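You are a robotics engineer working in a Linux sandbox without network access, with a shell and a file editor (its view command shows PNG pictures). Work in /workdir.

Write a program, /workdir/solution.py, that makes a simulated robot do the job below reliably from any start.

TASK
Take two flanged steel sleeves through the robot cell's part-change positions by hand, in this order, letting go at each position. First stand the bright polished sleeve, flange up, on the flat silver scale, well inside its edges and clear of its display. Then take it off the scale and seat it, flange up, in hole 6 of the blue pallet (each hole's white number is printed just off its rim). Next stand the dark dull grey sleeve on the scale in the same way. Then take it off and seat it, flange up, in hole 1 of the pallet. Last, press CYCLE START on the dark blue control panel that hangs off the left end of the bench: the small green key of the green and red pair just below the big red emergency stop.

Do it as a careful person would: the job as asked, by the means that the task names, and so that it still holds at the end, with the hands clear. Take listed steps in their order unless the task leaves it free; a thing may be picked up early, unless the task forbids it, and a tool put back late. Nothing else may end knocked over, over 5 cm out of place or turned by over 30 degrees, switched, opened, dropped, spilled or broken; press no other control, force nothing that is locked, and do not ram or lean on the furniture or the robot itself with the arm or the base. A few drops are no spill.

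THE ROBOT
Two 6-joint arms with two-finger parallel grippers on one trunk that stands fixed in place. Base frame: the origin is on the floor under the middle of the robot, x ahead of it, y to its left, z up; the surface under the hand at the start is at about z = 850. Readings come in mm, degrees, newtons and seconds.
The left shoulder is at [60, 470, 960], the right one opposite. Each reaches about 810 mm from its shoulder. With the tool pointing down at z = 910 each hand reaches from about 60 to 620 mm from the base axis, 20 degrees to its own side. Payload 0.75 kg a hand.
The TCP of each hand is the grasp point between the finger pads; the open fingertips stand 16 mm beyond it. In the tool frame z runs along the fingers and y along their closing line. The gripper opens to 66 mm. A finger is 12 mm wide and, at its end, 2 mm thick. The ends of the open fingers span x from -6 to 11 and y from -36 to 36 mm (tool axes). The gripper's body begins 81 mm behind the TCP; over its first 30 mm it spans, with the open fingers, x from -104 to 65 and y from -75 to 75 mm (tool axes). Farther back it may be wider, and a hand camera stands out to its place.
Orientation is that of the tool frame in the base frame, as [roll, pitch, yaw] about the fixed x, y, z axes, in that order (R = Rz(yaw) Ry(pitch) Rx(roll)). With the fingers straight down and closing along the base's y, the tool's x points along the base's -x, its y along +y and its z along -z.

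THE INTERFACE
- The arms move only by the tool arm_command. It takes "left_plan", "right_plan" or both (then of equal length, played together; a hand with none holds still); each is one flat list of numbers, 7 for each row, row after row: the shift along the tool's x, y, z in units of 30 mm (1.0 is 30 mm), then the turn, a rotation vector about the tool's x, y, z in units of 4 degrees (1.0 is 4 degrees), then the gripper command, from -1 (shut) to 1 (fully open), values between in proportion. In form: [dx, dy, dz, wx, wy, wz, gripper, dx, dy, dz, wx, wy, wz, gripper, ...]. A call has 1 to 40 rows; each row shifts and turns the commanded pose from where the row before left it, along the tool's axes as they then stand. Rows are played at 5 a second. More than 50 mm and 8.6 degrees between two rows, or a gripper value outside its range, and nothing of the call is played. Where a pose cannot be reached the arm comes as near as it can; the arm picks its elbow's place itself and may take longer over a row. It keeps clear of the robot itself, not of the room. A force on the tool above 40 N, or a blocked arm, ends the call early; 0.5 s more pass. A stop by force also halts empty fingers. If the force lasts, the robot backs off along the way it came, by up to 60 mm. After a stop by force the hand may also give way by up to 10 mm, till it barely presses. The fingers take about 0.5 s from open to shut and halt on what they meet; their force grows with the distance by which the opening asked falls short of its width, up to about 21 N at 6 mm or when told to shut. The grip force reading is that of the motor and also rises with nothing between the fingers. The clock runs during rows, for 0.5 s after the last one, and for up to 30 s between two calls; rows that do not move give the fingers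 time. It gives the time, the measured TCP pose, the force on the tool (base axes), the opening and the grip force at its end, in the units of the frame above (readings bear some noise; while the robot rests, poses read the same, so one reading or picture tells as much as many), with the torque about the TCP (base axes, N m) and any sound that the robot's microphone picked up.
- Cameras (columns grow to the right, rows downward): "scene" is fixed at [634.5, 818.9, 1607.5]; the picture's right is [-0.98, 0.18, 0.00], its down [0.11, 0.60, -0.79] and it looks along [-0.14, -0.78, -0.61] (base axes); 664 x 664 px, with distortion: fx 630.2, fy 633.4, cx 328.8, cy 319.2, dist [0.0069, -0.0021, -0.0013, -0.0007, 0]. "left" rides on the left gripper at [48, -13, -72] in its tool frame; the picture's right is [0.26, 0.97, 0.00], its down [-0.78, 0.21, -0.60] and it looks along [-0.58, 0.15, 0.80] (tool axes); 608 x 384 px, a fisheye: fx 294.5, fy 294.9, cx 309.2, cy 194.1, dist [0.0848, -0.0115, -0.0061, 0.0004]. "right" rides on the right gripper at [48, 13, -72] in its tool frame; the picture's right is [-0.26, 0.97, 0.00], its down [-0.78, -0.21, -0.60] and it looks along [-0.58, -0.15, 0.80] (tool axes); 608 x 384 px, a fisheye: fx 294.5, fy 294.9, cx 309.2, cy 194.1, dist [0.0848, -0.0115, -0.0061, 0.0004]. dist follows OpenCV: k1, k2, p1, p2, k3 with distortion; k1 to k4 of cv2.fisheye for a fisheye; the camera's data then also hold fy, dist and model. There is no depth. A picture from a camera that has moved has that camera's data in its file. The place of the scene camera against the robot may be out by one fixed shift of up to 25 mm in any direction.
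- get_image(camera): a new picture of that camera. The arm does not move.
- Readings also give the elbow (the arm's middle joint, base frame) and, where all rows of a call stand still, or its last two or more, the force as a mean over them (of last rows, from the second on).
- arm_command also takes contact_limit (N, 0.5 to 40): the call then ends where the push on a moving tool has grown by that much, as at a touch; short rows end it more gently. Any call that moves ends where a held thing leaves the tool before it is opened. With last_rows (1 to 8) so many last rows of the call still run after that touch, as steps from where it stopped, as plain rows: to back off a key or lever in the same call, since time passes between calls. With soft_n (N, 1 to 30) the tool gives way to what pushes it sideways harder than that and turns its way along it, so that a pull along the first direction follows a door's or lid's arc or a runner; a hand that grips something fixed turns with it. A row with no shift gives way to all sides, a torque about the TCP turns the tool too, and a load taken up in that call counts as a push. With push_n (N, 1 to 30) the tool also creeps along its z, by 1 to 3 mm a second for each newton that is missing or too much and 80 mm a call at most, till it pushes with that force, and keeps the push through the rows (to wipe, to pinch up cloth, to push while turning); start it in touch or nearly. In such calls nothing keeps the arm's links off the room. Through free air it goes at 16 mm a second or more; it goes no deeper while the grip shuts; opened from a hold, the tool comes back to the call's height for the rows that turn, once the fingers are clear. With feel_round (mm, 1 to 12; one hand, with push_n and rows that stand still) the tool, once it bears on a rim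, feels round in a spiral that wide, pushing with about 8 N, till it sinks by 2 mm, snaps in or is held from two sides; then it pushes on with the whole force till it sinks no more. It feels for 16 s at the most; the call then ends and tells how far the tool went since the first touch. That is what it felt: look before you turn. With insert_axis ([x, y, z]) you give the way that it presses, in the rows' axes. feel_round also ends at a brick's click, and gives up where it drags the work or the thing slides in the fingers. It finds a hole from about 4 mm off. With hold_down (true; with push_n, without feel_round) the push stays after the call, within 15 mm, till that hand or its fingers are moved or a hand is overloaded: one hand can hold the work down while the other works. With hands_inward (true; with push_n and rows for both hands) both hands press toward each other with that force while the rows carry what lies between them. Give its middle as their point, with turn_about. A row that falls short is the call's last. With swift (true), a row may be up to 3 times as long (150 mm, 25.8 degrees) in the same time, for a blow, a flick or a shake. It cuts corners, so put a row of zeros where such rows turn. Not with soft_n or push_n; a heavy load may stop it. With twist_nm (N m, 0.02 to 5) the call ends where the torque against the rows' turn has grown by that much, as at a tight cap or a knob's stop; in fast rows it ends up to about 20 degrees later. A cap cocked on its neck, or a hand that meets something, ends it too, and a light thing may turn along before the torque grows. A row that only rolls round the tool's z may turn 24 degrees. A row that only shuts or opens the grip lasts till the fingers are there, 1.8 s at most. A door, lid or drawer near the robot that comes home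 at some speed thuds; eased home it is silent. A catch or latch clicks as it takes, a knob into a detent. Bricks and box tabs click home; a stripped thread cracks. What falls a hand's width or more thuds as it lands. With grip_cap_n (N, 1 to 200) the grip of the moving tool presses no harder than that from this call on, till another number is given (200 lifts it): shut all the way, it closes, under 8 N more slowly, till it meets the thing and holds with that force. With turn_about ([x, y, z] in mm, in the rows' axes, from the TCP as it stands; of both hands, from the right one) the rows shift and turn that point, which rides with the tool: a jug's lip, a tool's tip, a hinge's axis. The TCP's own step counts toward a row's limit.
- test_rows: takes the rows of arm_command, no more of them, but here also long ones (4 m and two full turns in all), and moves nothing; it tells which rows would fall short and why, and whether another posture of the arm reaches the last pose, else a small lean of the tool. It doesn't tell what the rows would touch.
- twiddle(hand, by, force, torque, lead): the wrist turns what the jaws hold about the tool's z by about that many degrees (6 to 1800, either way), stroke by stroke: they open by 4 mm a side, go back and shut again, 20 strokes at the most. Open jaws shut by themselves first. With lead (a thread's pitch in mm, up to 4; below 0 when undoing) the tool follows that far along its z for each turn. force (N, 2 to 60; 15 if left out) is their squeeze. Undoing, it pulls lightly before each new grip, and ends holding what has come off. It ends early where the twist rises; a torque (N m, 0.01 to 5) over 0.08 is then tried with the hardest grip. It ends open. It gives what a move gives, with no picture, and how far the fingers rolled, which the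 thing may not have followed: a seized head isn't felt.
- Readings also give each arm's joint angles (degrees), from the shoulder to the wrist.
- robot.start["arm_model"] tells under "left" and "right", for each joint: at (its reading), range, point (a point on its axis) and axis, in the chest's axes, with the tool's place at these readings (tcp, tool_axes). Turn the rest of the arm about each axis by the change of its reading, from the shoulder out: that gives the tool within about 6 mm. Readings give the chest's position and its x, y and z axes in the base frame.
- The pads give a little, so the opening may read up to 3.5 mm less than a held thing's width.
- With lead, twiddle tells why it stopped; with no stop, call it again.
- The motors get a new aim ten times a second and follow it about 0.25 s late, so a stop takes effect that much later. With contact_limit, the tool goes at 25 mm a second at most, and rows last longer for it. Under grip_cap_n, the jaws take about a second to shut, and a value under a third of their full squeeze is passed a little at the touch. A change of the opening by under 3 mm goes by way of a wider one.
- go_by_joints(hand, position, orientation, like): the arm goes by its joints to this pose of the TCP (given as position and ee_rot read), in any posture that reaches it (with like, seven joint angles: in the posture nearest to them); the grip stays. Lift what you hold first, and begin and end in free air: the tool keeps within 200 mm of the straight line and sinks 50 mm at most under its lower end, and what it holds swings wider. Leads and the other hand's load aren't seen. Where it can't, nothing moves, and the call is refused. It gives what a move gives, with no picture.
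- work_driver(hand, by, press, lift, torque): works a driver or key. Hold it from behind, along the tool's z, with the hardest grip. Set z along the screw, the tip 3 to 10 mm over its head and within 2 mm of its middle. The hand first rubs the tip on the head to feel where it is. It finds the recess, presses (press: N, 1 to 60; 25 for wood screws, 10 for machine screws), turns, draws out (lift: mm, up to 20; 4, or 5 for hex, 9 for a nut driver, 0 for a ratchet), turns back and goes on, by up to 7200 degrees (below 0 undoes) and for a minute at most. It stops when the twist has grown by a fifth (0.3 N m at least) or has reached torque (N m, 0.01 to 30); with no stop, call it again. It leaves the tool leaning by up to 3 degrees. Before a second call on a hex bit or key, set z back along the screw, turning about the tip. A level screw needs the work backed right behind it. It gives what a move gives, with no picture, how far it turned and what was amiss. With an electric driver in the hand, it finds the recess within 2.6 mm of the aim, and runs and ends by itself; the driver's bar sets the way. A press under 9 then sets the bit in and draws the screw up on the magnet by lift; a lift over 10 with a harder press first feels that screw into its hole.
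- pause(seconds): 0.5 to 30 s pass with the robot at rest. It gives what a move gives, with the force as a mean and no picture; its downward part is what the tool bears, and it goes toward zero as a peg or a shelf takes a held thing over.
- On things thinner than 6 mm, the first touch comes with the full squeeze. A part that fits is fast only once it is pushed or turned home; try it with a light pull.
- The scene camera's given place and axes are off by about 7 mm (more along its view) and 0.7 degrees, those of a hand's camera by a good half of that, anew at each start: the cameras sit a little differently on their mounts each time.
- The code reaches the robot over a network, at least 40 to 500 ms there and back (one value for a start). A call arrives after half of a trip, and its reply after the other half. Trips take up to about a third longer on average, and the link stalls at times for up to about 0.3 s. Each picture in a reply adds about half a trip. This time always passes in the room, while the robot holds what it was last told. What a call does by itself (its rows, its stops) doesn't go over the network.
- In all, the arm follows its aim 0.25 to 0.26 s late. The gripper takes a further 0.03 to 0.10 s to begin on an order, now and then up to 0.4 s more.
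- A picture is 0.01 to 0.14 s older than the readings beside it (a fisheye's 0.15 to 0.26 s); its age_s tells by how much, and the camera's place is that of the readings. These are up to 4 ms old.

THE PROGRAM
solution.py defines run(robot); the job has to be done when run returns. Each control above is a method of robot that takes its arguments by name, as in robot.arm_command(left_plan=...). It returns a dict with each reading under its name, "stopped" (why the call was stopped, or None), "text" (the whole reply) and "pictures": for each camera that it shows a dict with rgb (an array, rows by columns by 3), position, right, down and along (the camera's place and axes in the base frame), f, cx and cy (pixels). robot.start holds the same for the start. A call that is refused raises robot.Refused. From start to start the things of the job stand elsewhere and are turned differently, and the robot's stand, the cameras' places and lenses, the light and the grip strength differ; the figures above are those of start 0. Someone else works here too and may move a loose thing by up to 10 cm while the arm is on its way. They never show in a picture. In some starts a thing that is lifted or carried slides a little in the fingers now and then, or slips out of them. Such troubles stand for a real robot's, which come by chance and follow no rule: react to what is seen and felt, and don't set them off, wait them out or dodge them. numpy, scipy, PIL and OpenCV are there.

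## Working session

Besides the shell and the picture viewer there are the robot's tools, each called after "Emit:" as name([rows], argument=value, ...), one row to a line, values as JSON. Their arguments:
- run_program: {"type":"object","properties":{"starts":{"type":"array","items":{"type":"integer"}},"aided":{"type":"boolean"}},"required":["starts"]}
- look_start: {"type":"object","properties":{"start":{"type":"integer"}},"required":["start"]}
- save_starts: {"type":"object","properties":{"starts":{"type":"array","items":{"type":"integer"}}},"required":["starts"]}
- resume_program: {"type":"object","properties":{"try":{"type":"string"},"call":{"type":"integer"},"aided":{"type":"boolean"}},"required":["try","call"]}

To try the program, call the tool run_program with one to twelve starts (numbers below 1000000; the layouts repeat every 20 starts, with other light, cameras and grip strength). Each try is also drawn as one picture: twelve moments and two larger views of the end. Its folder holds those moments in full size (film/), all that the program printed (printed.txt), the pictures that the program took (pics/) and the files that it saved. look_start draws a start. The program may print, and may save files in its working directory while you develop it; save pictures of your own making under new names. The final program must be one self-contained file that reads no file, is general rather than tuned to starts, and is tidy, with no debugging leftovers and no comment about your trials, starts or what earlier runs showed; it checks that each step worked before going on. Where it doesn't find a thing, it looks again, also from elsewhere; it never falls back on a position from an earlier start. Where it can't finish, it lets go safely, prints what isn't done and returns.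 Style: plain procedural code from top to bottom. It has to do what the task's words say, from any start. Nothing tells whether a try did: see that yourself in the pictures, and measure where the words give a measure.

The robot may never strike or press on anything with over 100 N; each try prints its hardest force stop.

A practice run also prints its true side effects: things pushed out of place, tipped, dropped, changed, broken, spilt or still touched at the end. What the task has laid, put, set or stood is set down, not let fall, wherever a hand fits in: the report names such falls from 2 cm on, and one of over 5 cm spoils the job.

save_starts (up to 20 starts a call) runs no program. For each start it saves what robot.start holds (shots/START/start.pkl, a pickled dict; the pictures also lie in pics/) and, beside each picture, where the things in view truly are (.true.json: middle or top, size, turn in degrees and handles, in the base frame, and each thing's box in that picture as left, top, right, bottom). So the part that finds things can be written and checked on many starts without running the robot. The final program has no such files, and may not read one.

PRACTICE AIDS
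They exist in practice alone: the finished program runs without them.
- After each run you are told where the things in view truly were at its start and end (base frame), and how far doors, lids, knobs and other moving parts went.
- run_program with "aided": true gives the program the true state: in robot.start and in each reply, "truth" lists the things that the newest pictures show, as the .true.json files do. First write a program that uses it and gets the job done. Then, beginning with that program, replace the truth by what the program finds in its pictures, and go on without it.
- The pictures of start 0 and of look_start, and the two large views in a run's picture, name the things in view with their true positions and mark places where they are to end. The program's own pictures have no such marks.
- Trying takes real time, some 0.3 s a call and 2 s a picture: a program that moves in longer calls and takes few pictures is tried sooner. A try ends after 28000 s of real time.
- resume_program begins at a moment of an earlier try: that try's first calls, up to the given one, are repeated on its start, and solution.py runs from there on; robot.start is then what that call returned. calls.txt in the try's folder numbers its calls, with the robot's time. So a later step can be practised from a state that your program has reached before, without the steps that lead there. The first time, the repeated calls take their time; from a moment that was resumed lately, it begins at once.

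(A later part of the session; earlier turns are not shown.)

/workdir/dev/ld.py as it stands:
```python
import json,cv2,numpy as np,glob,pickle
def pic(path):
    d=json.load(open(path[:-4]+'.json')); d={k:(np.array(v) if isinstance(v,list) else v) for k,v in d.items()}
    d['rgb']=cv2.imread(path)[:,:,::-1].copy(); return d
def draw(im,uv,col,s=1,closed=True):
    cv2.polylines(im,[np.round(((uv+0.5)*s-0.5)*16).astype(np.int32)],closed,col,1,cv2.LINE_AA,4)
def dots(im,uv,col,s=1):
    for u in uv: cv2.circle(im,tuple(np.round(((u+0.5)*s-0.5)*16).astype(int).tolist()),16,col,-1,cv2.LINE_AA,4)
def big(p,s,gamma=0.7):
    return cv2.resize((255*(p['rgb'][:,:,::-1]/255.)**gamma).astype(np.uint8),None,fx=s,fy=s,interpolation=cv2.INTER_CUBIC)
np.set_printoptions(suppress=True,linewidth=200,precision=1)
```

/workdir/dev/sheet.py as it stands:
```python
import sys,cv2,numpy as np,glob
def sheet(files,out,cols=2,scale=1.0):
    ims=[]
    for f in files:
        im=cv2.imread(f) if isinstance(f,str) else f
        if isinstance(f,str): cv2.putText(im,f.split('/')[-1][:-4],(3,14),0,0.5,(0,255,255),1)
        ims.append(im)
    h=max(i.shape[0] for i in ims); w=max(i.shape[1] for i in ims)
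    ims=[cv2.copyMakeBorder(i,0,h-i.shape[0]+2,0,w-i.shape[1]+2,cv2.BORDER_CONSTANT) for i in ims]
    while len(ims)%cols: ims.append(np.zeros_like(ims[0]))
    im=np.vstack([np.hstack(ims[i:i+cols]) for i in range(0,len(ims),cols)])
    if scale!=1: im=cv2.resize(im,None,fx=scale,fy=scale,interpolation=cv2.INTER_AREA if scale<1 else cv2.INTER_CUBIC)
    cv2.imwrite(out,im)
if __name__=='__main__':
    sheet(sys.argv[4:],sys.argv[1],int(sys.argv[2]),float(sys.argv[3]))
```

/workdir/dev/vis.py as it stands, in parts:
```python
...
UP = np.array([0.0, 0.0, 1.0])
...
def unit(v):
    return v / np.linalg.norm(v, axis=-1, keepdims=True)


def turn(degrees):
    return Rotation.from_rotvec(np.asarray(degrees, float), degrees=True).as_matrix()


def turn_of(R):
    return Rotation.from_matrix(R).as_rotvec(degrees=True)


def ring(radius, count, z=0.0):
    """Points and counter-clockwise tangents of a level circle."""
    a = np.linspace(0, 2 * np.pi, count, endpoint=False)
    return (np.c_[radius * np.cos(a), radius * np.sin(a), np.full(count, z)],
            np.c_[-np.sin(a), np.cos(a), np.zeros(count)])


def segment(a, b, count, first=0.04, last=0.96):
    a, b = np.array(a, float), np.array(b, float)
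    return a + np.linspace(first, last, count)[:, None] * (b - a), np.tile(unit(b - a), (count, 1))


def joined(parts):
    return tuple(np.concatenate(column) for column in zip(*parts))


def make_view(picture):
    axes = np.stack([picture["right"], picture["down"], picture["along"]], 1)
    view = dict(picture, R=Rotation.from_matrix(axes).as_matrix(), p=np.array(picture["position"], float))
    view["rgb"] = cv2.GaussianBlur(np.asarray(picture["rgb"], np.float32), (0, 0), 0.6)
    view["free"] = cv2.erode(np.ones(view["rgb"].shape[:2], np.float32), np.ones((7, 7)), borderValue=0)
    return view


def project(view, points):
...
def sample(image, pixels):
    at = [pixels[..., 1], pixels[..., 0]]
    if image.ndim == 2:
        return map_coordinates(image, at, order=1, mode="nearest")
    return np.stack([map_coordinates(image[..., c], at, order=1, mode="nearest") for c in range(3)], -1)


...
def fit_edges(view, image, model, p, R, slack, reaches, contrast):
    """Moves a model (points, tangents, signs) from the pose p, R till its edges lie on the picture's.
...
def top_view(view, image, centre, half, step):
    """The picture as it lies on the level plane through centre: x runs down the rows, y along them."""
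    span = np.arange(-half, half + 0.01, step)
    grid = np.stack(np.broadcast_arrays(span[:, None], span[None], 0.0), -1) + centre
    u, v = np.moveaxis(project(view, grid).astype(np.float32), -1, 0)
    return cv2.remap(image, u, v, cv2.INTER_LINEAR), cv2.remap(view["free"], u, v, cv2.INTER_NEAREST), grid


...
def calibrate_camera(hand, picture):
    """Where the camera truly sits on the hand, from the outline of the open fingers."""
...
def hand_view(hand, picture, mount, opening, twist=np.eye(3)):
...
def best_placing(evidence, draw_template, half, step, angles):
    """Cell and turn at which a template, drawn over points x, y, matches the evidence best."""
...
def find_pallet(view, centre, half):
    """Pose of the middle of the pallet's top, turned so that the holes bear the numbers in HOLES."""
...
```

Emit:
run_program(starts=[0,6], aided=true)

```text
start 0: the program ran to its end; ended at 62 s after 40 calls; force stops 0; side effects: none; picture: runs/005_start0/film.png
truly, at the start (base frame, mm): polished sleeve middle [483.0, 124.0, 881.0], turned -126.0 degrees; bench scale pan top [379.0, -190.0, 868.0], turned -90.0 degrees; pallet nest 6 top [311.0, -38.0, 858.0], turned -90.0 degrees; dull sleeve middle [627.0, 99.0, 881.0], turned -159.0 degrees; pallet nest 1 top [391.0, 118.0, 858.0], turned -90.0 degrees; cycle start key middle [830.0, 374.0, 1118.0], slid to -0.0 (shut 0.0, open 2.0); bench scale tare button middle [275.0, -245.0, 869.0], slid to -0.0 (shut 0.0, open 2.0); path clear button middle [590.0, -488.0, 916.0], slid to -0.0 (shut 0.0, open 4.0); path selector middle [605.0, -435.0, 919.0], turned to 40.0 degrees (shut 0.0, open 120.0); fixture key middle [537.0, -240.0, 941.0], turned -90.0 degrees; touch pad five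 middle [585.0, -340.0, 911.0], slid to -0.0 (shut 0.0, open 5.0); plain spare fixture key middle [521.0, -240.0, 909.0], turned to 0.0 degrees (shut 0.0, open 80.0); bench scale middle [361.0, -190.0, 859.0], turned -90.0 degrees
truly, at the end (base frame, mm): polished sleeve middle [483.0, 124.0, 881.0], turned -126.0 degrees; bench scale pan top [379.0, -190.0, 868.0], turned -90.0 degrees; pallet nest 6 top [311.0, -38.0, 858.0], turned -90.0 degrees; dull sleeve middle [627.0, 99.0, 881.0], turned -159.0 degrees; pallet nest 1 top [391.0, 118.0, 858.0], turned -90.0 degrees; cycle start key middle [830.0, 374.0, 1118.0], slid to -0.0 (shut 0.0, open 2.0); cycle stop key middle [818.0, 349.0, 1118.0], slid to -0.0 (shut 0.0, open 2.0); control emergency stop middle [795.0, 371.0, 1192.0], slid to 0.0 (shut 0.0, open 6.0); count zero key middle [858.0, 431.0, 1150.0], slid to -0.0 (shut 0.0, open 2.0); alarm off button middle [838.0, 400.0, 1040.0], slid to -0.0 (shut 0.0, open 4.0); setup key middle [849.0, 465.0, 1100.0], turned -116.0 degrees; setup key ring middle [834.0, 473.0, 1089.0], turned to 0.0 degrees (shut 0.0, open 360.0); setup key switch middle [861.0, 460.0, 1100.0], turned to -0.0 degrees (shut 0.0, open 90.0); black spare setup key middle [834.0, 473.0, 1070.0], turned to -0.0 degrees (shut 0.0, open 80.0); lower out button middle [853.0, 431.0, 1040.0], slid to -0.0 (shut 0.0, open 4.0); feed stop key middle [870.0, 457.0, 1150.0], slid to -0.0 (shut 0.0, open 2.0)
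truly, parts that move: cycle start key slides from 0 (shut) to 2 (open) mm: -0 at the start, -0 to -0 on the way, -0 at the end; bench scale tare button slides from 0 (shut) to 2 (open) mm: -0 at the start, -0 to -0 on the way, -0 at the end; path clear button slides from 0 (shut) to 4 (open) mm: -0 at the start, -0 to -0 on the way, -0 at the end; path selector turns from 0 (shut) to 120 (open) degrees: 40 at the start, 40 to 40 on the way, 40 at the end; touch pad five slides from 0 (shut) to 5 (open) mm: -0 at the start, -0 to -0 on the way, -0 at the end; plain spare fixture key turns from 0 (shut) to 80 (open) degrees: 0 at the start, 0 to 0 on the way, 0 at the end; touch pad one slides from 0 (shut) to 5 (open) mm: -0 at the start, -0 to -0 on the way, -0 at the end; touch pad three slides from 0 (shut) to 5 (open) mm: -0 at the start, -0 to -0 on the way, -0 at the end
pallet 0.96875 160 [345.9  40.5 881.7] [0.2 0.7 1.9]
pallet 0.19130434782608696 115 [378.6   7.2 864.1] [ -6.5   0.8 -88.3]
pallet 0.26262626262626265 99 [382.2   3.3 867.4] [ 5.9  6.7 91.8]
pallet 0.9695817490494296 [350.4  44.  879.4] [ 0.6  0.6 -2.9]
[ 830.  374. 1118.]
d 260 p [ 582.7  453.1 1113.9] p-aim [ 1.4  0.2 -9.3] open 0.0 F [ 1.3 -1.8 -1.4]
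d 180 p [ 658.9  429.1 1116.9] p-aim [0.9 1.5 0.5] open 0.0 F [ 5.1 -0.3  6.4]
d 120 p [ 716.3  411.2 1118.2] p-aim [-1.1  1.  -3.3] open 0.0 F [-16.    1.2  -0.1]
d 70 p [ 763.7  395.4 1117.8] p-aim [ 1.8 -1.3  0.3] open 0.0 F [ 2.5 -1.5  3.1]
d 45 p [ 787.6  387.3 1117.5] p-aim [  3.5  -1.4 -17.9] open 0.0 F [-10.5  -0.8  -1.3]

start 6: the program ran to its end; ended at 62 s after 44 calls; force stops 0; side effects: none; picture: runs/005_start6/film.png
truly, at the start (base frame, mm): polished sleeve middle [504.0, 175.0, 881.0], turned -140.0 degrees; bench scale pan top [418.0, -133.0, 868.0], turned -90.0 degrees; pallet nest 6 top [350.0, 19.0, 858.0], turned -90.0 degrees; dull sleeve middle [640.0, 67.0, 881.0], turned -180.0 degrees; pallet nest 1 top [430.0, 175.0, 858.0], turned -90.0 degrees; cycle start key middle [830.0, 374.0, 1118.0], slid to -0.0 (shut 0.0, open 2.0); path clear button middle [590.0, -488.0, 916.0], slid to -0.0 (shut 0.0, open 4.0); path selector middle [605.0, -435.0, 919.0], turned to 40.0 degrees (shut 0.0, open 120.0); fixture key middle [537.0, -240.0, 941.0], turned -90.0 degrees; touch pad five middle [585.0, -340.0, 911.0], slid to -0.0 (shut 0.0, open 5.0); bench scale tare button middle [314.0, -188.0, 869.0], slid to -0.0 (shut 0.0, open 2.0); plain spare fixture key middle [521.0, -240.0, 909.0], turned to 0.0 degrees (shut 0.0, open 80.0)
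truly, at the end (base frame, mm): polished sleeve middle [504.0, 175.0, 881.0], turned -140.0 degrees; bench scale pan top [418.0, -133.0, 868.0], turned -90.0 degrees; pallet nest 6 top [350.0, 19.0, 858.0], turned -90.0 degrees; dull sleeve middle [640.0, 67.0, 881.0], turned -180.0 degrees; pallet nest 1 top [430.0, 175.0, 858.0], turned -90.0 degrees; cycle start key middle [830.0, 374.0, 1118.0], slid to -0.0 (shut 0.0, open 2.0); cycle stop key middle [818.0, 349.0, 1118.0], slid to -0.0 (shut 0.0, open 2.0); control emergency stop middle [795.0, 371.0, 1192.0], slid to 0.0 (shut 0.0, open 6.0); alarm off button middle [838.0, 400.0, 1040.0], slid to -0.0 (shut 0.0, open 4.0); count zero key middle [858.0, 431.0, 1150.0], slid to -0.0 (shut 0.0, open 2.0); lower out button middle [853.0, 431.0, 1040.0], slid to -0.0 (shut 0.0, open 4.0); setup key middle [849.0, 465.0, 1100.0], turned -116.0 degrees; setup key ring middle [834.0, 473.0, 1089.0], turned to 0.0 degrees (shut 0.0, open 360.0); setup key switch middle [861.0, 460.0, 1100.0], turned to -0.0 degrees (shut 0.0, open 90.0); black spare setup key middle [834.0, 473.0, 1070.0], turned to -0.0 degrees (shut 0.0, open 80.0); reset key middle [855.0, 425.0, 1195.0], slid to -0.0 (shut 0.0, open 2.0)
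truly, parts that move: cycle start key slides from 0 (shut) to 2 (open) mm: -0 at the start, -0 to -0 on the way, -0 at the end; path clear button slides from 0 (shut) to 4 (open) mm: -0 at the start, -0 to -0 on the way, -0 at the end; path selector turns from 0 (shut) to 120 (open) degrees: 40 at the start, 40 to 40 on the way, 40 at the end; touch pad five slides from 0 (shut) to 5 (open) mm: -0 at the start, -0 to -0 on the way, -0 at the end; bench scale tare button slides from 0 (shut) to 2 (open) mm: -0 at the start, -0 to -0 on the way, -0 at the end; plain spare fixture key turns from 0 (shut) to 80 (open) degrees: 0 at the start, 0 to 0 on the way, 0 at the end; touch pad one slides from 0 (shut) to 5 (open) mm: -0 at the start, -0 to -0 on the way, -0 at the end; touch pad three slides from 0 (shut) to 5 (open) mm: -0 at the start, -0 to -0 on the way, -0 at the end
pallet 0.9695121951219512 164 [386.4  97.2 882.1] [ 0.7  1.6 -0.1]
pallet 0.19548872180451127 133 [423.9  52.8 888.8] [ -1.7  -1.1 -90.6]
pallet 0.5416666666666666 24 [402.7  91.  881.6] [-1.   1.7 -8.1]
pallet 0.9352226720647774 [377.6  94.4 881.6] [-2.7  3.9  3. ]
[ 830.  374. 1118.]
d 260 p [ 583.1  453.  1114.9] p-aim [  2.8  -1.6 -11.7] open 0.0 F [-0.9 -1.  -6.5]
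d 180 p [ 659.1  429.  1118.5] p-aim [0.4 0.2 5.2] open 0.0 F [ 1.7 -1.8  5.7]
d 120 p [ 716.2  411.3 1118.2] p-aim [1.  1.8 3.2] open 0.0 F [ 2.7 -0.4  5. ]
d 70 p [ 764.2  397.1 1115.3] p-aim [ 2.   0.6 -7.7] open 0.0 F [-4.3  0.8  0.9]
d 45 p [ 787.9  387.2 1114. ] p-aim [  4.2  -1.2 -20.9] open 0.0 F [-7.6 -0.8  0.2]
```

```bash
cd /workdir && ls runs/005_start0/pics/*.png | tr '\n' ' ' | sed 's/runs.005_start0.pics.//g'; echo; ls runs/005_start6/pics/*.png | tr '\n' ' '| sed 's/runs.005_start6.pics.//g'; python3 dev/sheet.py dev/z.png 2 1 $(ls runs/005_start0/pics/*_right.png | tail -3) $(ls runs/005_start0/pics/*_left.png | tail -6| sed -n '1,2p;4p;6p;5p')
```

```text
000_left.png 000_right.png 000_scene.png 002_right.png 005_right.png 008_right.png 012_left.png 015_left.png 024_left.png 029_left.png 033_left.png 040_left.png 049_left.png 
000_left.png 000_right.png 000_scene.png 003_right.png 005_right.png 008_right.png 012_left.png 015_left.png 024_left.png 030_left.png 035_left.png 045_left.png 054_left.png 
```

View /workdir/dev/z.png

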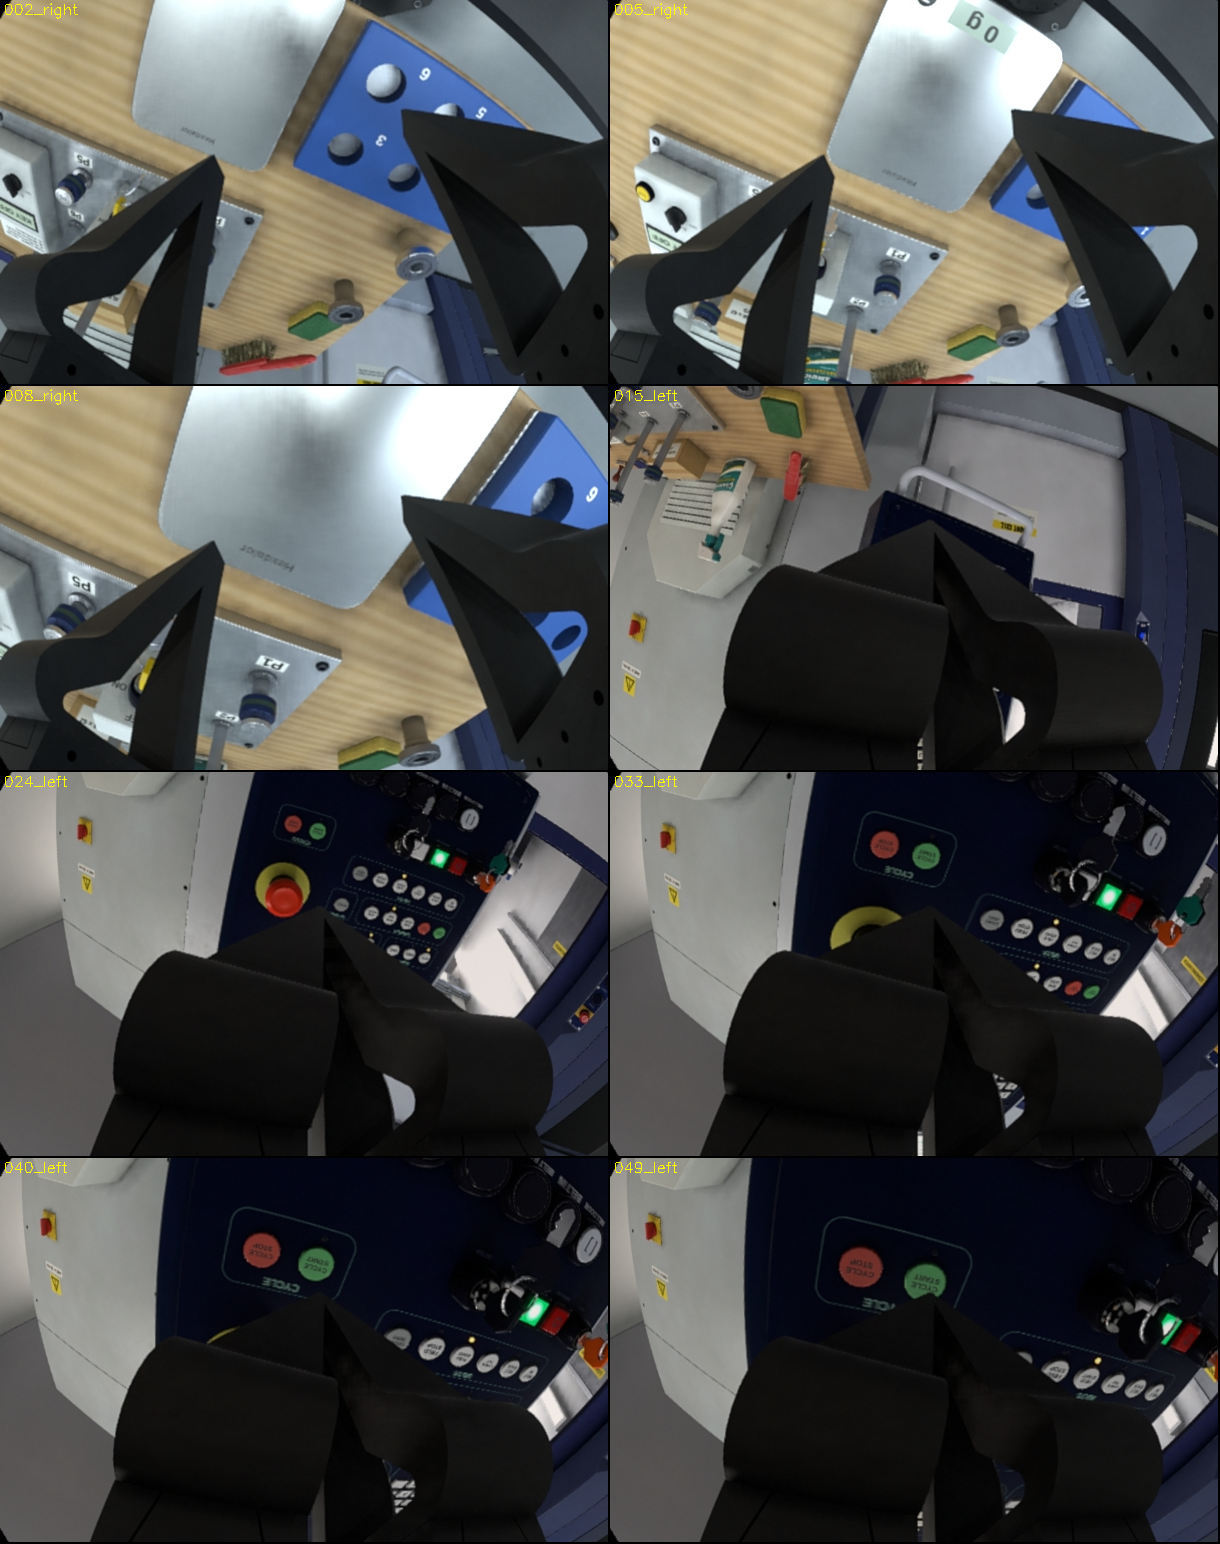

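```bash
cd /workdir && cat dev/tr.py | head -12; cat > dev/t13.py <<'E'
import json,glob,numpy as np,pickle
def truth(n):
    T={}
    for f in glob.glob(f'shots/{n}/pics/*.true.json'):
        for t in json.load(open(f))['things']: T[t['name']]=t
    return T
SH={'L':np.array([60,470,960.]),'R':np.array([60,-470,960.])}
def need(a,p,zs,lim=592):
    d=np.hypot(*(p[:2]-SH[a][:2]))
    for t in range(0,75):
        s,c=np.sin(np.radians(t)),np.cos(np.radians(t))
        if all(np.hypot(d-200*s,z+200*c-960)<=lim for z in zs): return t
    return 99
if __name__=='__main__':
  for n in range(20):
    T=truth(n)
    k='pallet nest 6' if 'pallet nest 6' in T else None
    C=np.array(T['pallet nest 6']['top'])+[40,78,0] if k else np.array(T['pallet nest 1']['top'])-[40,78,0]
    pan=C+[28,-230,0]; P=np.array(T['polished sleeve']['centre']); D=np.array(T['dull sleeve']['centre'])
    o=f'{n:2d} C{C[:2]} P{P[:2]} D{D[:2]} '
    for a in 'LR':
        sp=pan+([-30,33,0] if a=='L' else [0,0,0])
        o+=f'| {a}: pol {need(a,P,[904,935])} dull {need(a,D,[904,935])} scale {need(a,sp,[924,950])} h1 {need(a,C+[40,78,0],[914,960])} h6 {need(a,C-[40,78,0],[914,960])} '
    print(o.replace('.',''))
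E
python3 dev/t13.py
```

```text
import json,pickle,numpy as np
for s in range(20):
    T={}
    for c in ['scene','left','right']:
        for t in json.load(open(f'shots/{s}/pics/000_{c}.true.json'))['things']: T[t['name']]=t
    d=pickle.load(open(f'shots/{s}/start.pkl','rb'))
    def g(n):
        t=T.get(n)
        if not t: return None
        return [int(v) for v in t.get('centre',t.get('top'))]+([int(t['yaw'])] if 'yaw' in t and 'sleeve' not in n else [])
    print(s,'P',g('polished sleeve'),'D',g('dull sleeve'),'pan',g('bench scale pan'),'n6',g('pallet nest 6'),'n1',g('pallet nest 1'),'key',g('cycle start key'),T.get('cycle start key',{}).get('axis'))
    print('    ',d['left_position'],d['pictures']['scene']['position'],d['pictures']['scene']['along'],d['pictures']['scene']['f'],d['pictures']['left']['f'],d['right_position'],d['left_ee_rot'])
 0 C[351  40] P[483 124] D[627  99] | L: pol 0 dull 32 scale 37 h1 0 h6 3 | R: pol 48 dull 99 scale 0 h1 33 h6 0 
 1 C[340  54] P[450  53] D[626  37] | L: pol 2 dull 42 scale 32 h1 0 h6 0 | R: pol 25 dull 60 scale 0 h1 35 h6 0 
 2 C[342 -10] P[491  56] D[615 -20] | L: pol 10 dull 52 scale 50 h1 0 h6 15 | R: pol 32 dull 43 scale 0 h1 20 h6 0 
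 3 C[334  40] P[454 151] D[596  80] | L: pol 0 dull 28 scale 35 h1 0 h6 1 | R: pol 50 dull 64 scale 0 h1 31 h6 0 
 4 C[340 -32] P[412 131] D[491  14] | L: pol 0 dull 18 scale 58 h1 0 h6 20 | R: pol 37 dull 23 scale 0 h1 14 h6 0 
 5 C[390  35] P[534 178] D[616  57] | L: pol 0 dull 36 scale 43 h1 0 h6 9 | R: pol 99 dull 63 scale 0 h1 38 h6 0 
 6 C[390  97] P[504 175] D[640  67] | L: pol 0 dull 40 scale 27 h1 0 h6 0 | R: pol 74 dull 99 scale 0 h1 55 h6 4 
 7 C[390  21] P[510 114] D[606  79] | L: pol 3 dull 30 scale 47 h1 0 h6 13 | R: pol 51 dull 68 scale 0 h1 34 h6 0 
 8 C[390 -24] P[428 177] D[618 -24] | L: pol 0 dull 54 scale 64 h1 0 h6 24 | R: pol 54 dull 43 scale 0 h1 24 h6 0 
 9 C[340  96] P[380 174] D[489 110] | L: pol 0 dull 0 scale 21 h1 0 h6 0 | R: pol 45 dull 45 scale 0 h1 46 h6 0 
10 C[328  40] P[459 156] D[517 -32] | L: pol 0 dull 32 scale 34 h1 0 h6 0 | R: pol 53 dull 19 scale 0 h1 30 h6 0 
11 C[390  55] P[498 125] D[633 108] | L: pol 0 dull 32 scale 38 h1 0 h6 5 | R: pol 52 dull 99 scale 0 h1 43 h6 0 
12 C[340  79] P[491 180] D[511 -51] | L: pol 0 dull 35 scale 25 h1 0 h6 0 | R: pol 72 dull 14 scale 0 h1 42 h6 0 
13 C[340  81] P[451 168] D[504  81] | L: pol 0 dull 7 scale 25 h1 0 h6 0 | R: pol 55 dull 41 scale 0 h1 42 h6 0 
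14 C[340 119] P[380 197] D[561  39] | L: pol 0 dull 27 scale 15 h1 0 h6 0 | R: pol 52 dull 43 scale 0 h1 54 h6 3 
15 C[390  14] P[526 193] D[579  -4] | L: pol 0 dull 39 scale 50 h1 0 h6 14 | R: pol 99 dull 38 scale 0 h1 32 h6 0 
16 C[340  92] P[380 170] D[495  40] | L: pol 0 dull 13 scale 22 h1 0 h6 0 | R: pol 43 dull 30 scale 0 h1 45 h6 0 
17 C[349  40] P[477 134] D[590  -3] | L: pol 0 dull 42 scale 36 h1 0 h6 3 | R: pol 50 dull 40 scale 0 h1 33 h6 0 
18 C[340  51] P[450 140] D[645  39] | L: pol 0 dull 47 scale 32 h1 0 h6 0 | R: pol 46 dull 69 scale 0 h1 34 h6 0 
19 C[328  90] P[368 168] D[480 133] | L: pol 0 dull 0 scale 21 h1 0 h6 0 | R: pol 41 dull 50 scale 0 h1 43 h6 0 
```

```bash
cd /workdir
cat > dev/t14.py <<'E'
import sys,time; sys.path.insert(0,'dev')
from vis import *; from ld import *; from sheet import sheet
from scipy.optimize import least_squares
np.set_printoptions(precision=2)
def spots(mask):
    n,lab,st,c=cv2.connectedComponentsWithStats(mask.astype(np.uint8)); return [(c[i],st[i,4]) for i in range(1,n) if st[i,4]>30]
out=[]
for D,tw,ns in (('runs/005_start0/pics/',[0.6,0.6,-2.9],('024','029','033','040','049')),('runs/005_start6/pics/',[-2.7,3.9,3.],('024','030','035','045','054'))):
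    M=calibrate_camera('left',pic(D+'000_left.png'))
    for n in ns:
        P=pic(D+n+'_left.png'); v=hand_view('left',P,M,0,turn(tw).T); r,g,b=np.moveaxis(v['rgb'],-1,0)
        K=np.array([828,375,1118.]); a=np.array([.9,-.44,0]); l=np.array([.44,.9,0])
        G=spots((g>1.25*r+8)&(g>1.1*b+8)); Rr=spots((r>1.5*g+10)&(r>1.5*b+10))
        u=project(v,K); gg=min(G,key=lambda s:np.linalg.norm(s[0]-u)); rr=min(Rr,key=lambda s:np.linalg.norm(s[0]-project(v,K-28*l)))
        x=least_squares(lambda x:np.r_[project(v,K+x)-gg[0],project(v,K+x-28*l)-rr[0]],np.zeros(3))
        d=np.linalg.norm(K+x.x-v['p'])
        print(n,x.x,x.fun,'dist %.0f'%d,'r',np.sqrt(np.array([gg[1],rr[1]])/np.pi)*d/v['f'],'g',sample(v['rgb'],gg[0][None]+[0,np.sqrt(gg[1])*.4])[0],'r',sample(v['rgb'],rr[0][None]+[0,np.sqrt(gg[1])*.4])[0])
        if n in('024','029','030','040','045'):
            c=K+x.x; grid=c+np.mgrid[130:-50:-.5,60:-70:-.5].transpose(1,2,0)@np.array([UP,l]); uv=project(v,grid).astype(np.float32)
            im=cv2.remap(big(P,1),uv[...,0],uv[...,1],cv2.INTER_CUBIC)
            cv2.circle(im,(120+36,260-148),60,(255,0,255),1); cv2.circle(im,(120,260),17,(255,0,255),1); out.append(im)
sheet(out,'dev/z.png',3)
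E
python3 dev/t14.py
```

```text
024 [7.23 7.57 4.  ] [ 0.17 -0.69 -0.15  0.68] dist 338 r [ 9.84 10.38] g [ 64.08 111.01  70.14] r [116.26  49.47  42.57]
029 [6.47 4.97 2.27] [ 0.19 -0.83 -0.17  0.81] dist 259 r [ 9.74 10.21] g [ 60.6  110.97  67.43] r [117.21  48.68  41.9 ]
033 [6.1  2.57 1.22] [ 0.26 -1.15 -0.22  1.12] dist 200 r [9.45 9.93] g [ 62.26 112.9   68.19] r [119.78  48.94  41.79]
040 [ 6.13  0.04 -0.46] [ 0.34 -1.59 -0.28  1.54] dist 153 r [9.17 9.64] g [ 65.1  116.24  71.44] r [120.14  51.14  43.32]
049 [ 6.57 -1.02 -1.02] [ 0.24 -1.25 -0.2   1.2 ] dist 129 r [8.62 9.54] g [32.93 53.17 34.65] r [108.99  46.7   40.55]
024 [ 7.38 17.28 26.88] [-0.08  0.37  0.08 -0.37] dist 340 r [ 9.86 10.07] g [ 77.85 139.85  93.87] r [142.9   63.7   59.94]
030 [ 4.76 18.38 17.98] [-0.11  0.48  0.09 -0.47] dist 257 r [9.53 9.82] g [ 86.2  159.93 103.59] r [164.81  72.29  65.94]
035 [ 5.75 17.94 12.76] [-0.17  0.8   0.14 -0.77] dist 199 r [9.28 9.7 ] g [ 77.01 145.18  93.13] r [149.91  65.94  60.11]
045 [ 2.09 18.92  6.4 ] [-0.4   2.05  0.34 -1.96] dist 148 r [8.03 9.11] g [ 87.75 153.81 103.5 ] r [151.73  71.85  67.76]
054 [-9.28 19.71 -5.69] [-0.15  0.8   0.12 -0.75] dist 111 r [4.89 4.47] g [38.04 59.38 46.24] r [22.97 22.22 24.8 ]
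```

View /workdir/dev/z.png

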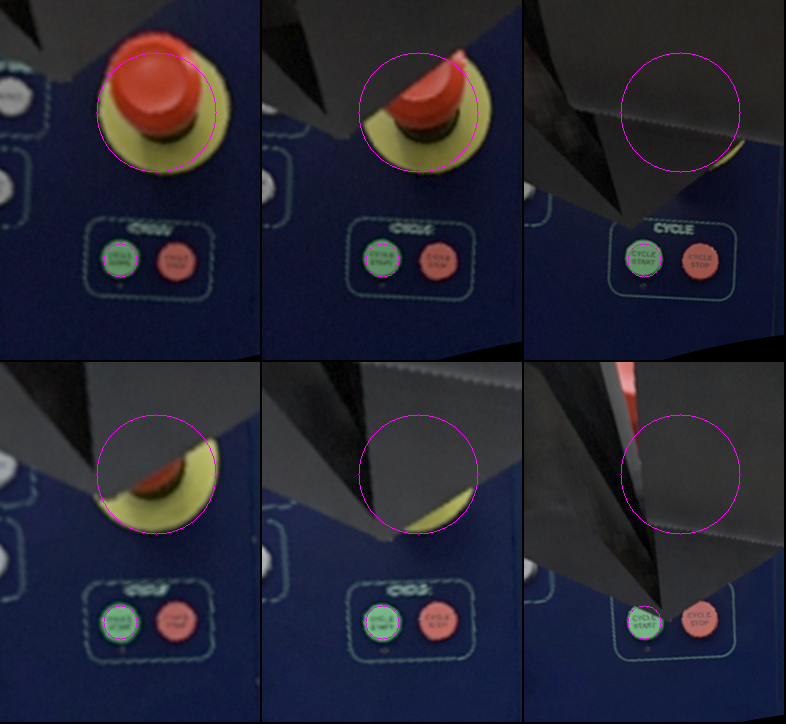

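```bash
cd /workdir && cat > dev/vis2.py <<'E'


SCALE_HALF = np.array([110.0, 85.0])
SCALE_TOP = 18.0
DISPLAY_CENTRE, DISPLAY_HALF = np.array([-88.0, 0.0, 0.0]), np.array([12.0, 30.0])


def warmth(view):
    rgb = view["rgb"]
    return (rgb[..., 0] - rgb[..., 2]) / (rgb[..., 0] + rgb[..., 2] + 60)


def scale_template(x, y):
    outside = np.hypot(np.maximum(np.abs(x) - SCALE_HALF[0] + 20, 0), np.maximum(np.abs(y) - SCALE_HALF[1] + 20, 0)) - 20
    return np.where(outside < -30, 0.5, np.where(outside < 0, 1.0, np.where(outside < 24, -1.0, 0.0)))


def fit_scale(view, p, R, reaches=(12, 8, 5, 3, 2)):
    corners = np.c_[SCALE_HALF * [[1, -1], [1, 1], [-1, 1], [-1, -1]], np.zeros(4)]
    model = joined([segment(a, b, 30, 0.13, 0.87) + (np.zeros(30),) for a, b in zip(corners, np.roll(corners, -1, 0))])
    return fit_edges(view, view["rgb"], model, p, R, (15, 15, 3, 1, 1, 5), reaches, 6)


def display_greenness(view, p, R):
    patch = np.mgrid[-9:10:2, -26:27:2, 0:1].reshape(3, -1).T + DISPLAY_CENTRE
    greenness = []
    for points in (patch, patch + [30, 0, 0]):
        pixels = project(view, points @ R.T + p)
        if sample(view["free"], pixels).mean() < 0.7:
            return 0.0
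        r, g, b = sample(view["rgb"], pixels).T
        greenness.append(np.median((2 * g - r - b) / (2 * g + r + b + 40)))
    return greenness[0] - greenness[1]


def find_scale(view, centre, half):
    """Pose of the middle of the scale's top, with x pointing away from its display."""
    image, free, grid = top_view(view, warmth(view), centre, half + 135, 3.0)
    wood = np.percentile(image[free > 0.5], 85) if free.any() else 0.0
    grey = np.clip(np.minimum(wood - 0.09 - image, image + 0.17) * 25, -1, 1).astype(np.float32)
    match, row, column, angle = best_placing(grey * free, scale_template, 171, 3.0, range(-90, 90, 4))
    fit = fit_scale(view, grid[row, column], turn(angle * UP))
    fit["match"] = match
    fit["display"] = display_greenness(view, fit["p"], fit["R"]) - display_greenness(view, fit["p"], fit["R"] @ turn(180 * UP))
    if fit["display"] < 0:
        fit["display"], fit["R"] = -fit["display"], fit["R"] @ turn(180 * UP)
    return fit


# The panel's frame lies on the face of the start key: x into the panel, y to the left, z up.
KEY_RADIUS, STOP_KEY = 9.0, np.array([0.0, -28.0, 0.0])
COLLAR_RADIUS, COLLAR = 31.5, np.array([2.0, -19.0, 74.0])


def upright_ring(centre, radius, count):
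    points, tangents = ring(radius, count)
    return points[:, [2, 0, 1]] + centre, tangents[:, [2, 0, 1]], np.zeros(count)


def fit_key(view, p, R, slack=(15, 10, 10, 4, 4, 15)):
    model = joined([upright_ring(np.zeros(3), KEY_RADIUS, 40), upright_ring(STOP_KEY, KEY_RADIUS, 40),
                    upright_ring(COLLAR, COLLAR_RADIUS, 60)])
    return fit_edges(view, view["rgb"], model, p, R, slack, (5, 4, 3, 2, 2), 12)


def colour_spots(mask):
    count, _, stats, centres = cv2.connectedComponentsWithStats(mask.astype(np.uint8))
    return [(centres[i], np.sqrt(stats[i, 4] / np.pi)) for i in range(1, count) if stats[i, 4] > 25]


def sight_line(view, pixel):
    """Direction in which a hand camera sees a pixel."""
    offset = (pixel - [view["cx"], view["cy"]]) / [view["f"], view["fy"]]
    angle = radius = np.linalg.norm(offset) + 1e-9
    for _ in range(8):
        angle = radius / np.polyval([*view["dist"][::-1], 1], angle * angle)
    return view["R"] @ np.append(np.sin(angle) * offset / radius, np.cos(angle))


def key_pairs(view):
    """Poses of all green keys that have a red key of the same size close to their right."""
    r, g, b = np.moveaxis(view["rgb"], -1, 0)
    pairs = []
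    for green, green_size in colour_spots((g > 1.25 * r + 6) & (g > 1.1 * b + 6)):
        for red, red_size in colour_spots((r > 1.4 * g + 8) & (r > 1.4 * b + 8)):
            if 0.6 < green_size / red_size < 1.5 and 2.0 < np.linalg.norm(green - red) / red_size < 4.2:
                a, c = sight_line(view, green), sight_line(view, red)
                right = unit(np.cross(a, UP))
                if unit(c - a) @ right > 0.85:
                    distance = np.linalg.norm(STOP_KEY) / np.linalg.norm(c - a)
                    pairs.append((view["p"] + distance * a, turn(np.degrees(np.arctan2(a[1], a[0])) * UP)))
    return pairs


def find_key(view):
    """Pose of the green key of the pair that lies below the emergency stop's yellow collar, or None."""
    r, g, b = np.moveaxis(view["rgb"], -1, 0)
    yellow = (np.minimum(r, g) > 1.35 * b + 12) & (r < 1.4 * g) & (g < 1.3 * r)
    fits = []
    for p, R in key_pairs(view):
        for nearer, heading in ((1.0, 0), (0.97, 15), (0.97, -15), (0.87, 30), (0.87, -30)):
            fit = fit_key(view, view["p"] + nearer * (p - view["p"]), turn(heading * UP) @ R)
            pixels = project(view, upright_ring(COLLAR, COLLAR_RADIUS - 4, 60)[0] @ fit["R"].T + fit["p"])
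            if sample(yellow.astype(np.float32), pixels).mean() > 0.3:
                fits.append(fit)
    return max(fits, key=lambda f: f["share"], default=None)
E
cat > dev/t15.py <<'E'
import sys,time; sys.path.insert(0,'dev')
from ld import *; from sheet import sheet
exec(open('dev/vis.py').read()+open('dev/vis2.py').read())
from t13 import truth
np.set_printoptions(precision=1)
for D,tw,ns in (('runs/005_start0/pics/',[0.6,0.6,-2.9],('024','029','033','040','049')),('runs/005_start6/pics/',[0,0,0.],('024','030','035','045','054'))):
    M=calibrate_camera('left',pic(D+'000_left.png'))
    for n in ns:
        P=pic(D+n+'_left.png'); v=hand_view('left',P,M,0,turn(tw).T); f=find_key(v); pr=key_pairs(v)
        print(n,len(pr),None if f is None else (f['p'],turn_of(f['R']),round(f['share'],2),f['seen']),end=' ')
        if pr:
            p=min(pr,key=lambda q:np.linalg.norm(q[0]-[828,375,1118]))[0]; g=fit_key(v,p,turn(-26*UP),(8,8,8,3,3,3)); print('|',p,g['p'],turn_of(g['R']),round(g['share'],2),g['seen'],end='')
        print()
for n in range(20):
    T=truth(n); S=np.array(T['bench scale']['centre'])+[0,0,9] if 'bench scale' in T else np.zeros(3)
    v=make_view(pic(f'shots/{n}/pics/000_scene.png')); f=find_pallet(v,np.array([400,0,880.]),200)
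    C=np.array(T['pallet nest 6']['top'])+[40,78,22] if 'pallet nest 6' in T else np.array(T['pallet nest 1']['top'])-[40,78,-22]
    v['p']=v['p']+C-f['p']; t=time.time(); s=find_scale(v,np.array([400,0,868.]),350)
    print(n,'pal %.2f'%f['share'],'scale',s['p']-C-[10,-230,-12],turn_of(s['R']),'match %.2f share %.2f disp %.3f t %.1f'%(s['match'],s['share'],s['display'],time.time()-t))
E
python3 dev/t15.py
```

```text
024 2 (array([ 832.7,  383.4, 1122.6]), array([  1.3,  -6.2, -22.7]), np.float64(0.93), np.int64(138)) | [ 837.7  381.9 1123.2] [ 832.5  383.4 1122.4] [  1.5  -5.  -25.3] 0.93 140
029 2 (array([ 832.3,  380.7, 1120.8]), array([  1.6,  -4.5, -25.5]), np.float64(1.0), np.int64(111)) | [ 833.5  380.3 1120.8] [ 832.1  380.8 1120.8] [  1.7  -3.9 -26. ] 0.99 111
033 2 (array([ 833.6,  377.9, 1120.2]), array([  1.3,  -5.9, -24. ]), np.float64(0.97), np.int64(94)) | [ 833.7  377.8 1119.9] [ 833.1  378.1 1120. ] [  1.7  -4.7 -26. ] 0.97 94
040 1 None | [ 833.   375.3 1118. ] [ 833.1  375.5 1118.5] [  3.    2.3 -23.8] 0.99 80
049 1 None | [ 833.5  374.2 1117.1] [ 833.2  374.6 1118.2] [  3.2   2.9 -23.6] 1.0 68
024 2 (array([ 831. ,  408.5, 1128.2]), array([ -6.3,  -3.3, -27.2]), np.float64(1.0), np.int64(104)) | [ 840.7  406.7 1129.7] [ 831.5  408.5 1128.3] [ -6.2  -2.9 -27.2] 1.0 104
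030 2 None | [ 837.2  402.9 1125.5] [ 832.7  403.7 1124.8] [ -6.4  -2.7 -26.8] 1.0 88
035 1 None | [ 836.6  399.4 1123.1] [ 833.5  400.  1122.7] [ -4.9   2.5 -25.9] 1.0 80
045 1 None | [ 831.4  397.6 1119.1] [ 832.8  397.6 1121.2] [ -5.3   1.7 -26.1] 0.96 52
054 0 None 
0 pal 1.00 scale [ 5.3 -1.  -2.2] [-0.5 -1.1  0.3] match 0.74 share 0.82 disp 0.030 t 0.6
1 pal 0.85 scale [-0.4  1.5  0.8] [-0.5  0.1  0.3] match 0.85 share 1.00 disp 0.033 t 0.7
2 pal 1.00 scale [2.4 7.8 5. ] [ 0.   1.8 -1. ] match 0.74 share 0.92 disp 0.031 t 0.6
3 pal 1.00 scale [-2.5 -0.4 -1. ] [-0.1  1.  -0.5] match 0.73 share 1.00 disp 0.037 t 0.6
4 pal 1.00 scale [17.1  0.2  3.2] [-1.4 -0.3  0.6] match 0.82 share 0.78 disp 0.012 t 0.6
5 pal 0.99 scale [ 2.   5.1 -7.7] [-1.1  0.9  0.5] match 0.81 share 0.90 disp 0.025 t 0.6
6 pal 1.00 scale [20.9 -0.1  0.7] [-0.6 -0.1  0.3] match 0.88 share 0.81 disp 0.003 t 0.6
7 pal 1.00 scale [-1.4  2.   0.1] [ 0.1 -0.1 -0.4] match 0.86 share 0.99 disp 0.038 t 0.7
8 pal 1.00 scale [ 1.9  0.8 -0. ] [-0.3 -0.5  0.3] match 0.82 share 0.93 disp 0.039 t 0.7
9 pal 0.89 scale [ 0.1 -0.3 -0.4] [ 0.2 -0.2  0. ] match 0.86 share 1.00 disp 0.040 t 0.6
10 pal 1.00 scale [-3.1 -0.6  0.9] [-0.2 -0.2 -0.5] match 0.75 share 0.96 disp 0.038 t 0.6
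11 pal 1.00 scale [ 3.8 -2.5 -4.4] [-0.  -0.9  1.6] match 0.85 share 0.97 disp 0.026 t 0.6
12 pal 1.00 scale [-0.3  0.3 -0.8] [ 0.   0.5 -0.3] match 0.87 share 0.97 disp 0.036 t 0.7
13 pal 1.00 scale [-0.7 -2.5 -3.7] [ 0.  -1.5  0.4] match 0.83 share 0.98 disp 0.031 t 0.7
14 pal 0.89 scale [ 0.5  0.8 -0.1] [0.2 0.4 0.7] match 0.82 share 0.99 disp 0.037 t 0.6
15 pal 1.00 scale [2.1 2.8 0.8] [ 0.  -0.1  0.1] match 0.81 share 0.89 disp 0.033 t 0.6
16 pal 0.88 scale [-0.7  0.1 -0.9] [ 0.6 -0.3  0. ] match 0.88 share 1.00 disp 0.038 t 0.6
17 pal 1.00 scale [0.5 1.5 0.7] [-0.2  0.7 -0.3] match 0.73 share 0.93 disp 0.037 t 0.7
18 pal 1.00 scale [-2.  -0.5 -2.3] [ 0.1  0.6 -0.5] match 0.66 share 0.68 disp 0.032 t 0.7
19 pal 0.89 scale [-0.1  0.5 -1.7] [1.  0.5 0.2] match 0.75 share 0.94 disp 0.038 t 0.6
```

```bash
cd /workdir && cat > dev/t16.py <<'E'
import sys,time; sys.path.insert(0,'dev')
from ld import *; from sheet import sheet
exec(open('dev/vis.py').read()+open('dev/vis2.py').read())
from t13 import truth
out=[]
def show(v,s,c):
    im,fr,g=top_view(v,v['rgb'],c,150,1.0); im=np.ascontiguousarray((255*(im[:,:,::-1]/255)**.8).astype(np.uint8))
    cs=np.c_[SCALE_HALF*[[1,-1],[1,1],[-1,1],[-1,-1]],np.zeros(4)]@s['R'].T+s['p']
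    d=cs-v['p']; cs=v['p']+d*((c[2]-v['p'][2])/d[:,2])[:,None]
    draw(im,(cs-c)[:,[1,0]]+150,(255,0,255)); out.append(im)
for n in (0,4,6,18,5):
    T=truth(n); v=make_view(pic(f'shots/{n}/pics/000_scene.png')); f=find_pallet(v,np.array([400,0,880.]),200)
    C=np.array(T['pallet nest 6']['top'])+[40,78,22] if 'pallet nest 6' in T else np.array(T['pallet nest 1']['top'])-[40,78,-22]
    v['p']=v['p']+C-f['p']; s=find_scale(v,np.array([400,0,868.]),350); show(v,s,C+[10,-230,-12])
for D,tw,ns,c in (('runs/005_start0/pics/',[.2,.7,1.9],('002','005','008'),[356,-190,870.]),('runs/005_start6/pics/',[.7,1.6,-.1],('003','005','008'),[396,-133,870.])):
    M=calibrate_camera('right',pic(D+'000_right.png'))
    for n in ns:
        v=hand_view('right',pic(D+n+'_right.png'),M,66,turn(tw).T); c=np.array(c); s=find_scale(v,c,110); show(v,s,c)
        print(n,s['p']-c,turn_of(s['R']),'match %.2f share %.2f seen %d disp %.3f'%(s['match'],s['share'],s['seen'],s['display']))
sheet(out,'dev/z.png',4)
E
python3 dev/t16.py
```

```text
002 [ 9.6 -0.3 -5.7] [   0.4    1.  -179.8] match 0.66 share 0.99 seen 75 disp 0.001
005 [ 8.8  0.8 -5.8] [-0.4 -0.9 -0.3] match 0.72 share 0.98 seen 94 disp 0.029
008 [ 8.4  0.7 -6.6] [ -1.3  -0.1 179.8] match 0.53 share 1.00 seen 60 disp 0.000
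003 [ 7.4 -1.4 -5.7] [   0.2    1.1 -179.9] match 0.64 share 1.00 seen 79 disp 0.000
005 [ 7.   1.  -6.2] [ 0.1 -0.8 -0.9] match 0.78 share 1.00 seen 98 disp 0.029
008 [ 6.4  1.3 -6.3] [ 0.3 -0.8 -0.9] match 0.55 share 1.00 seen 59 disp 0.000
```

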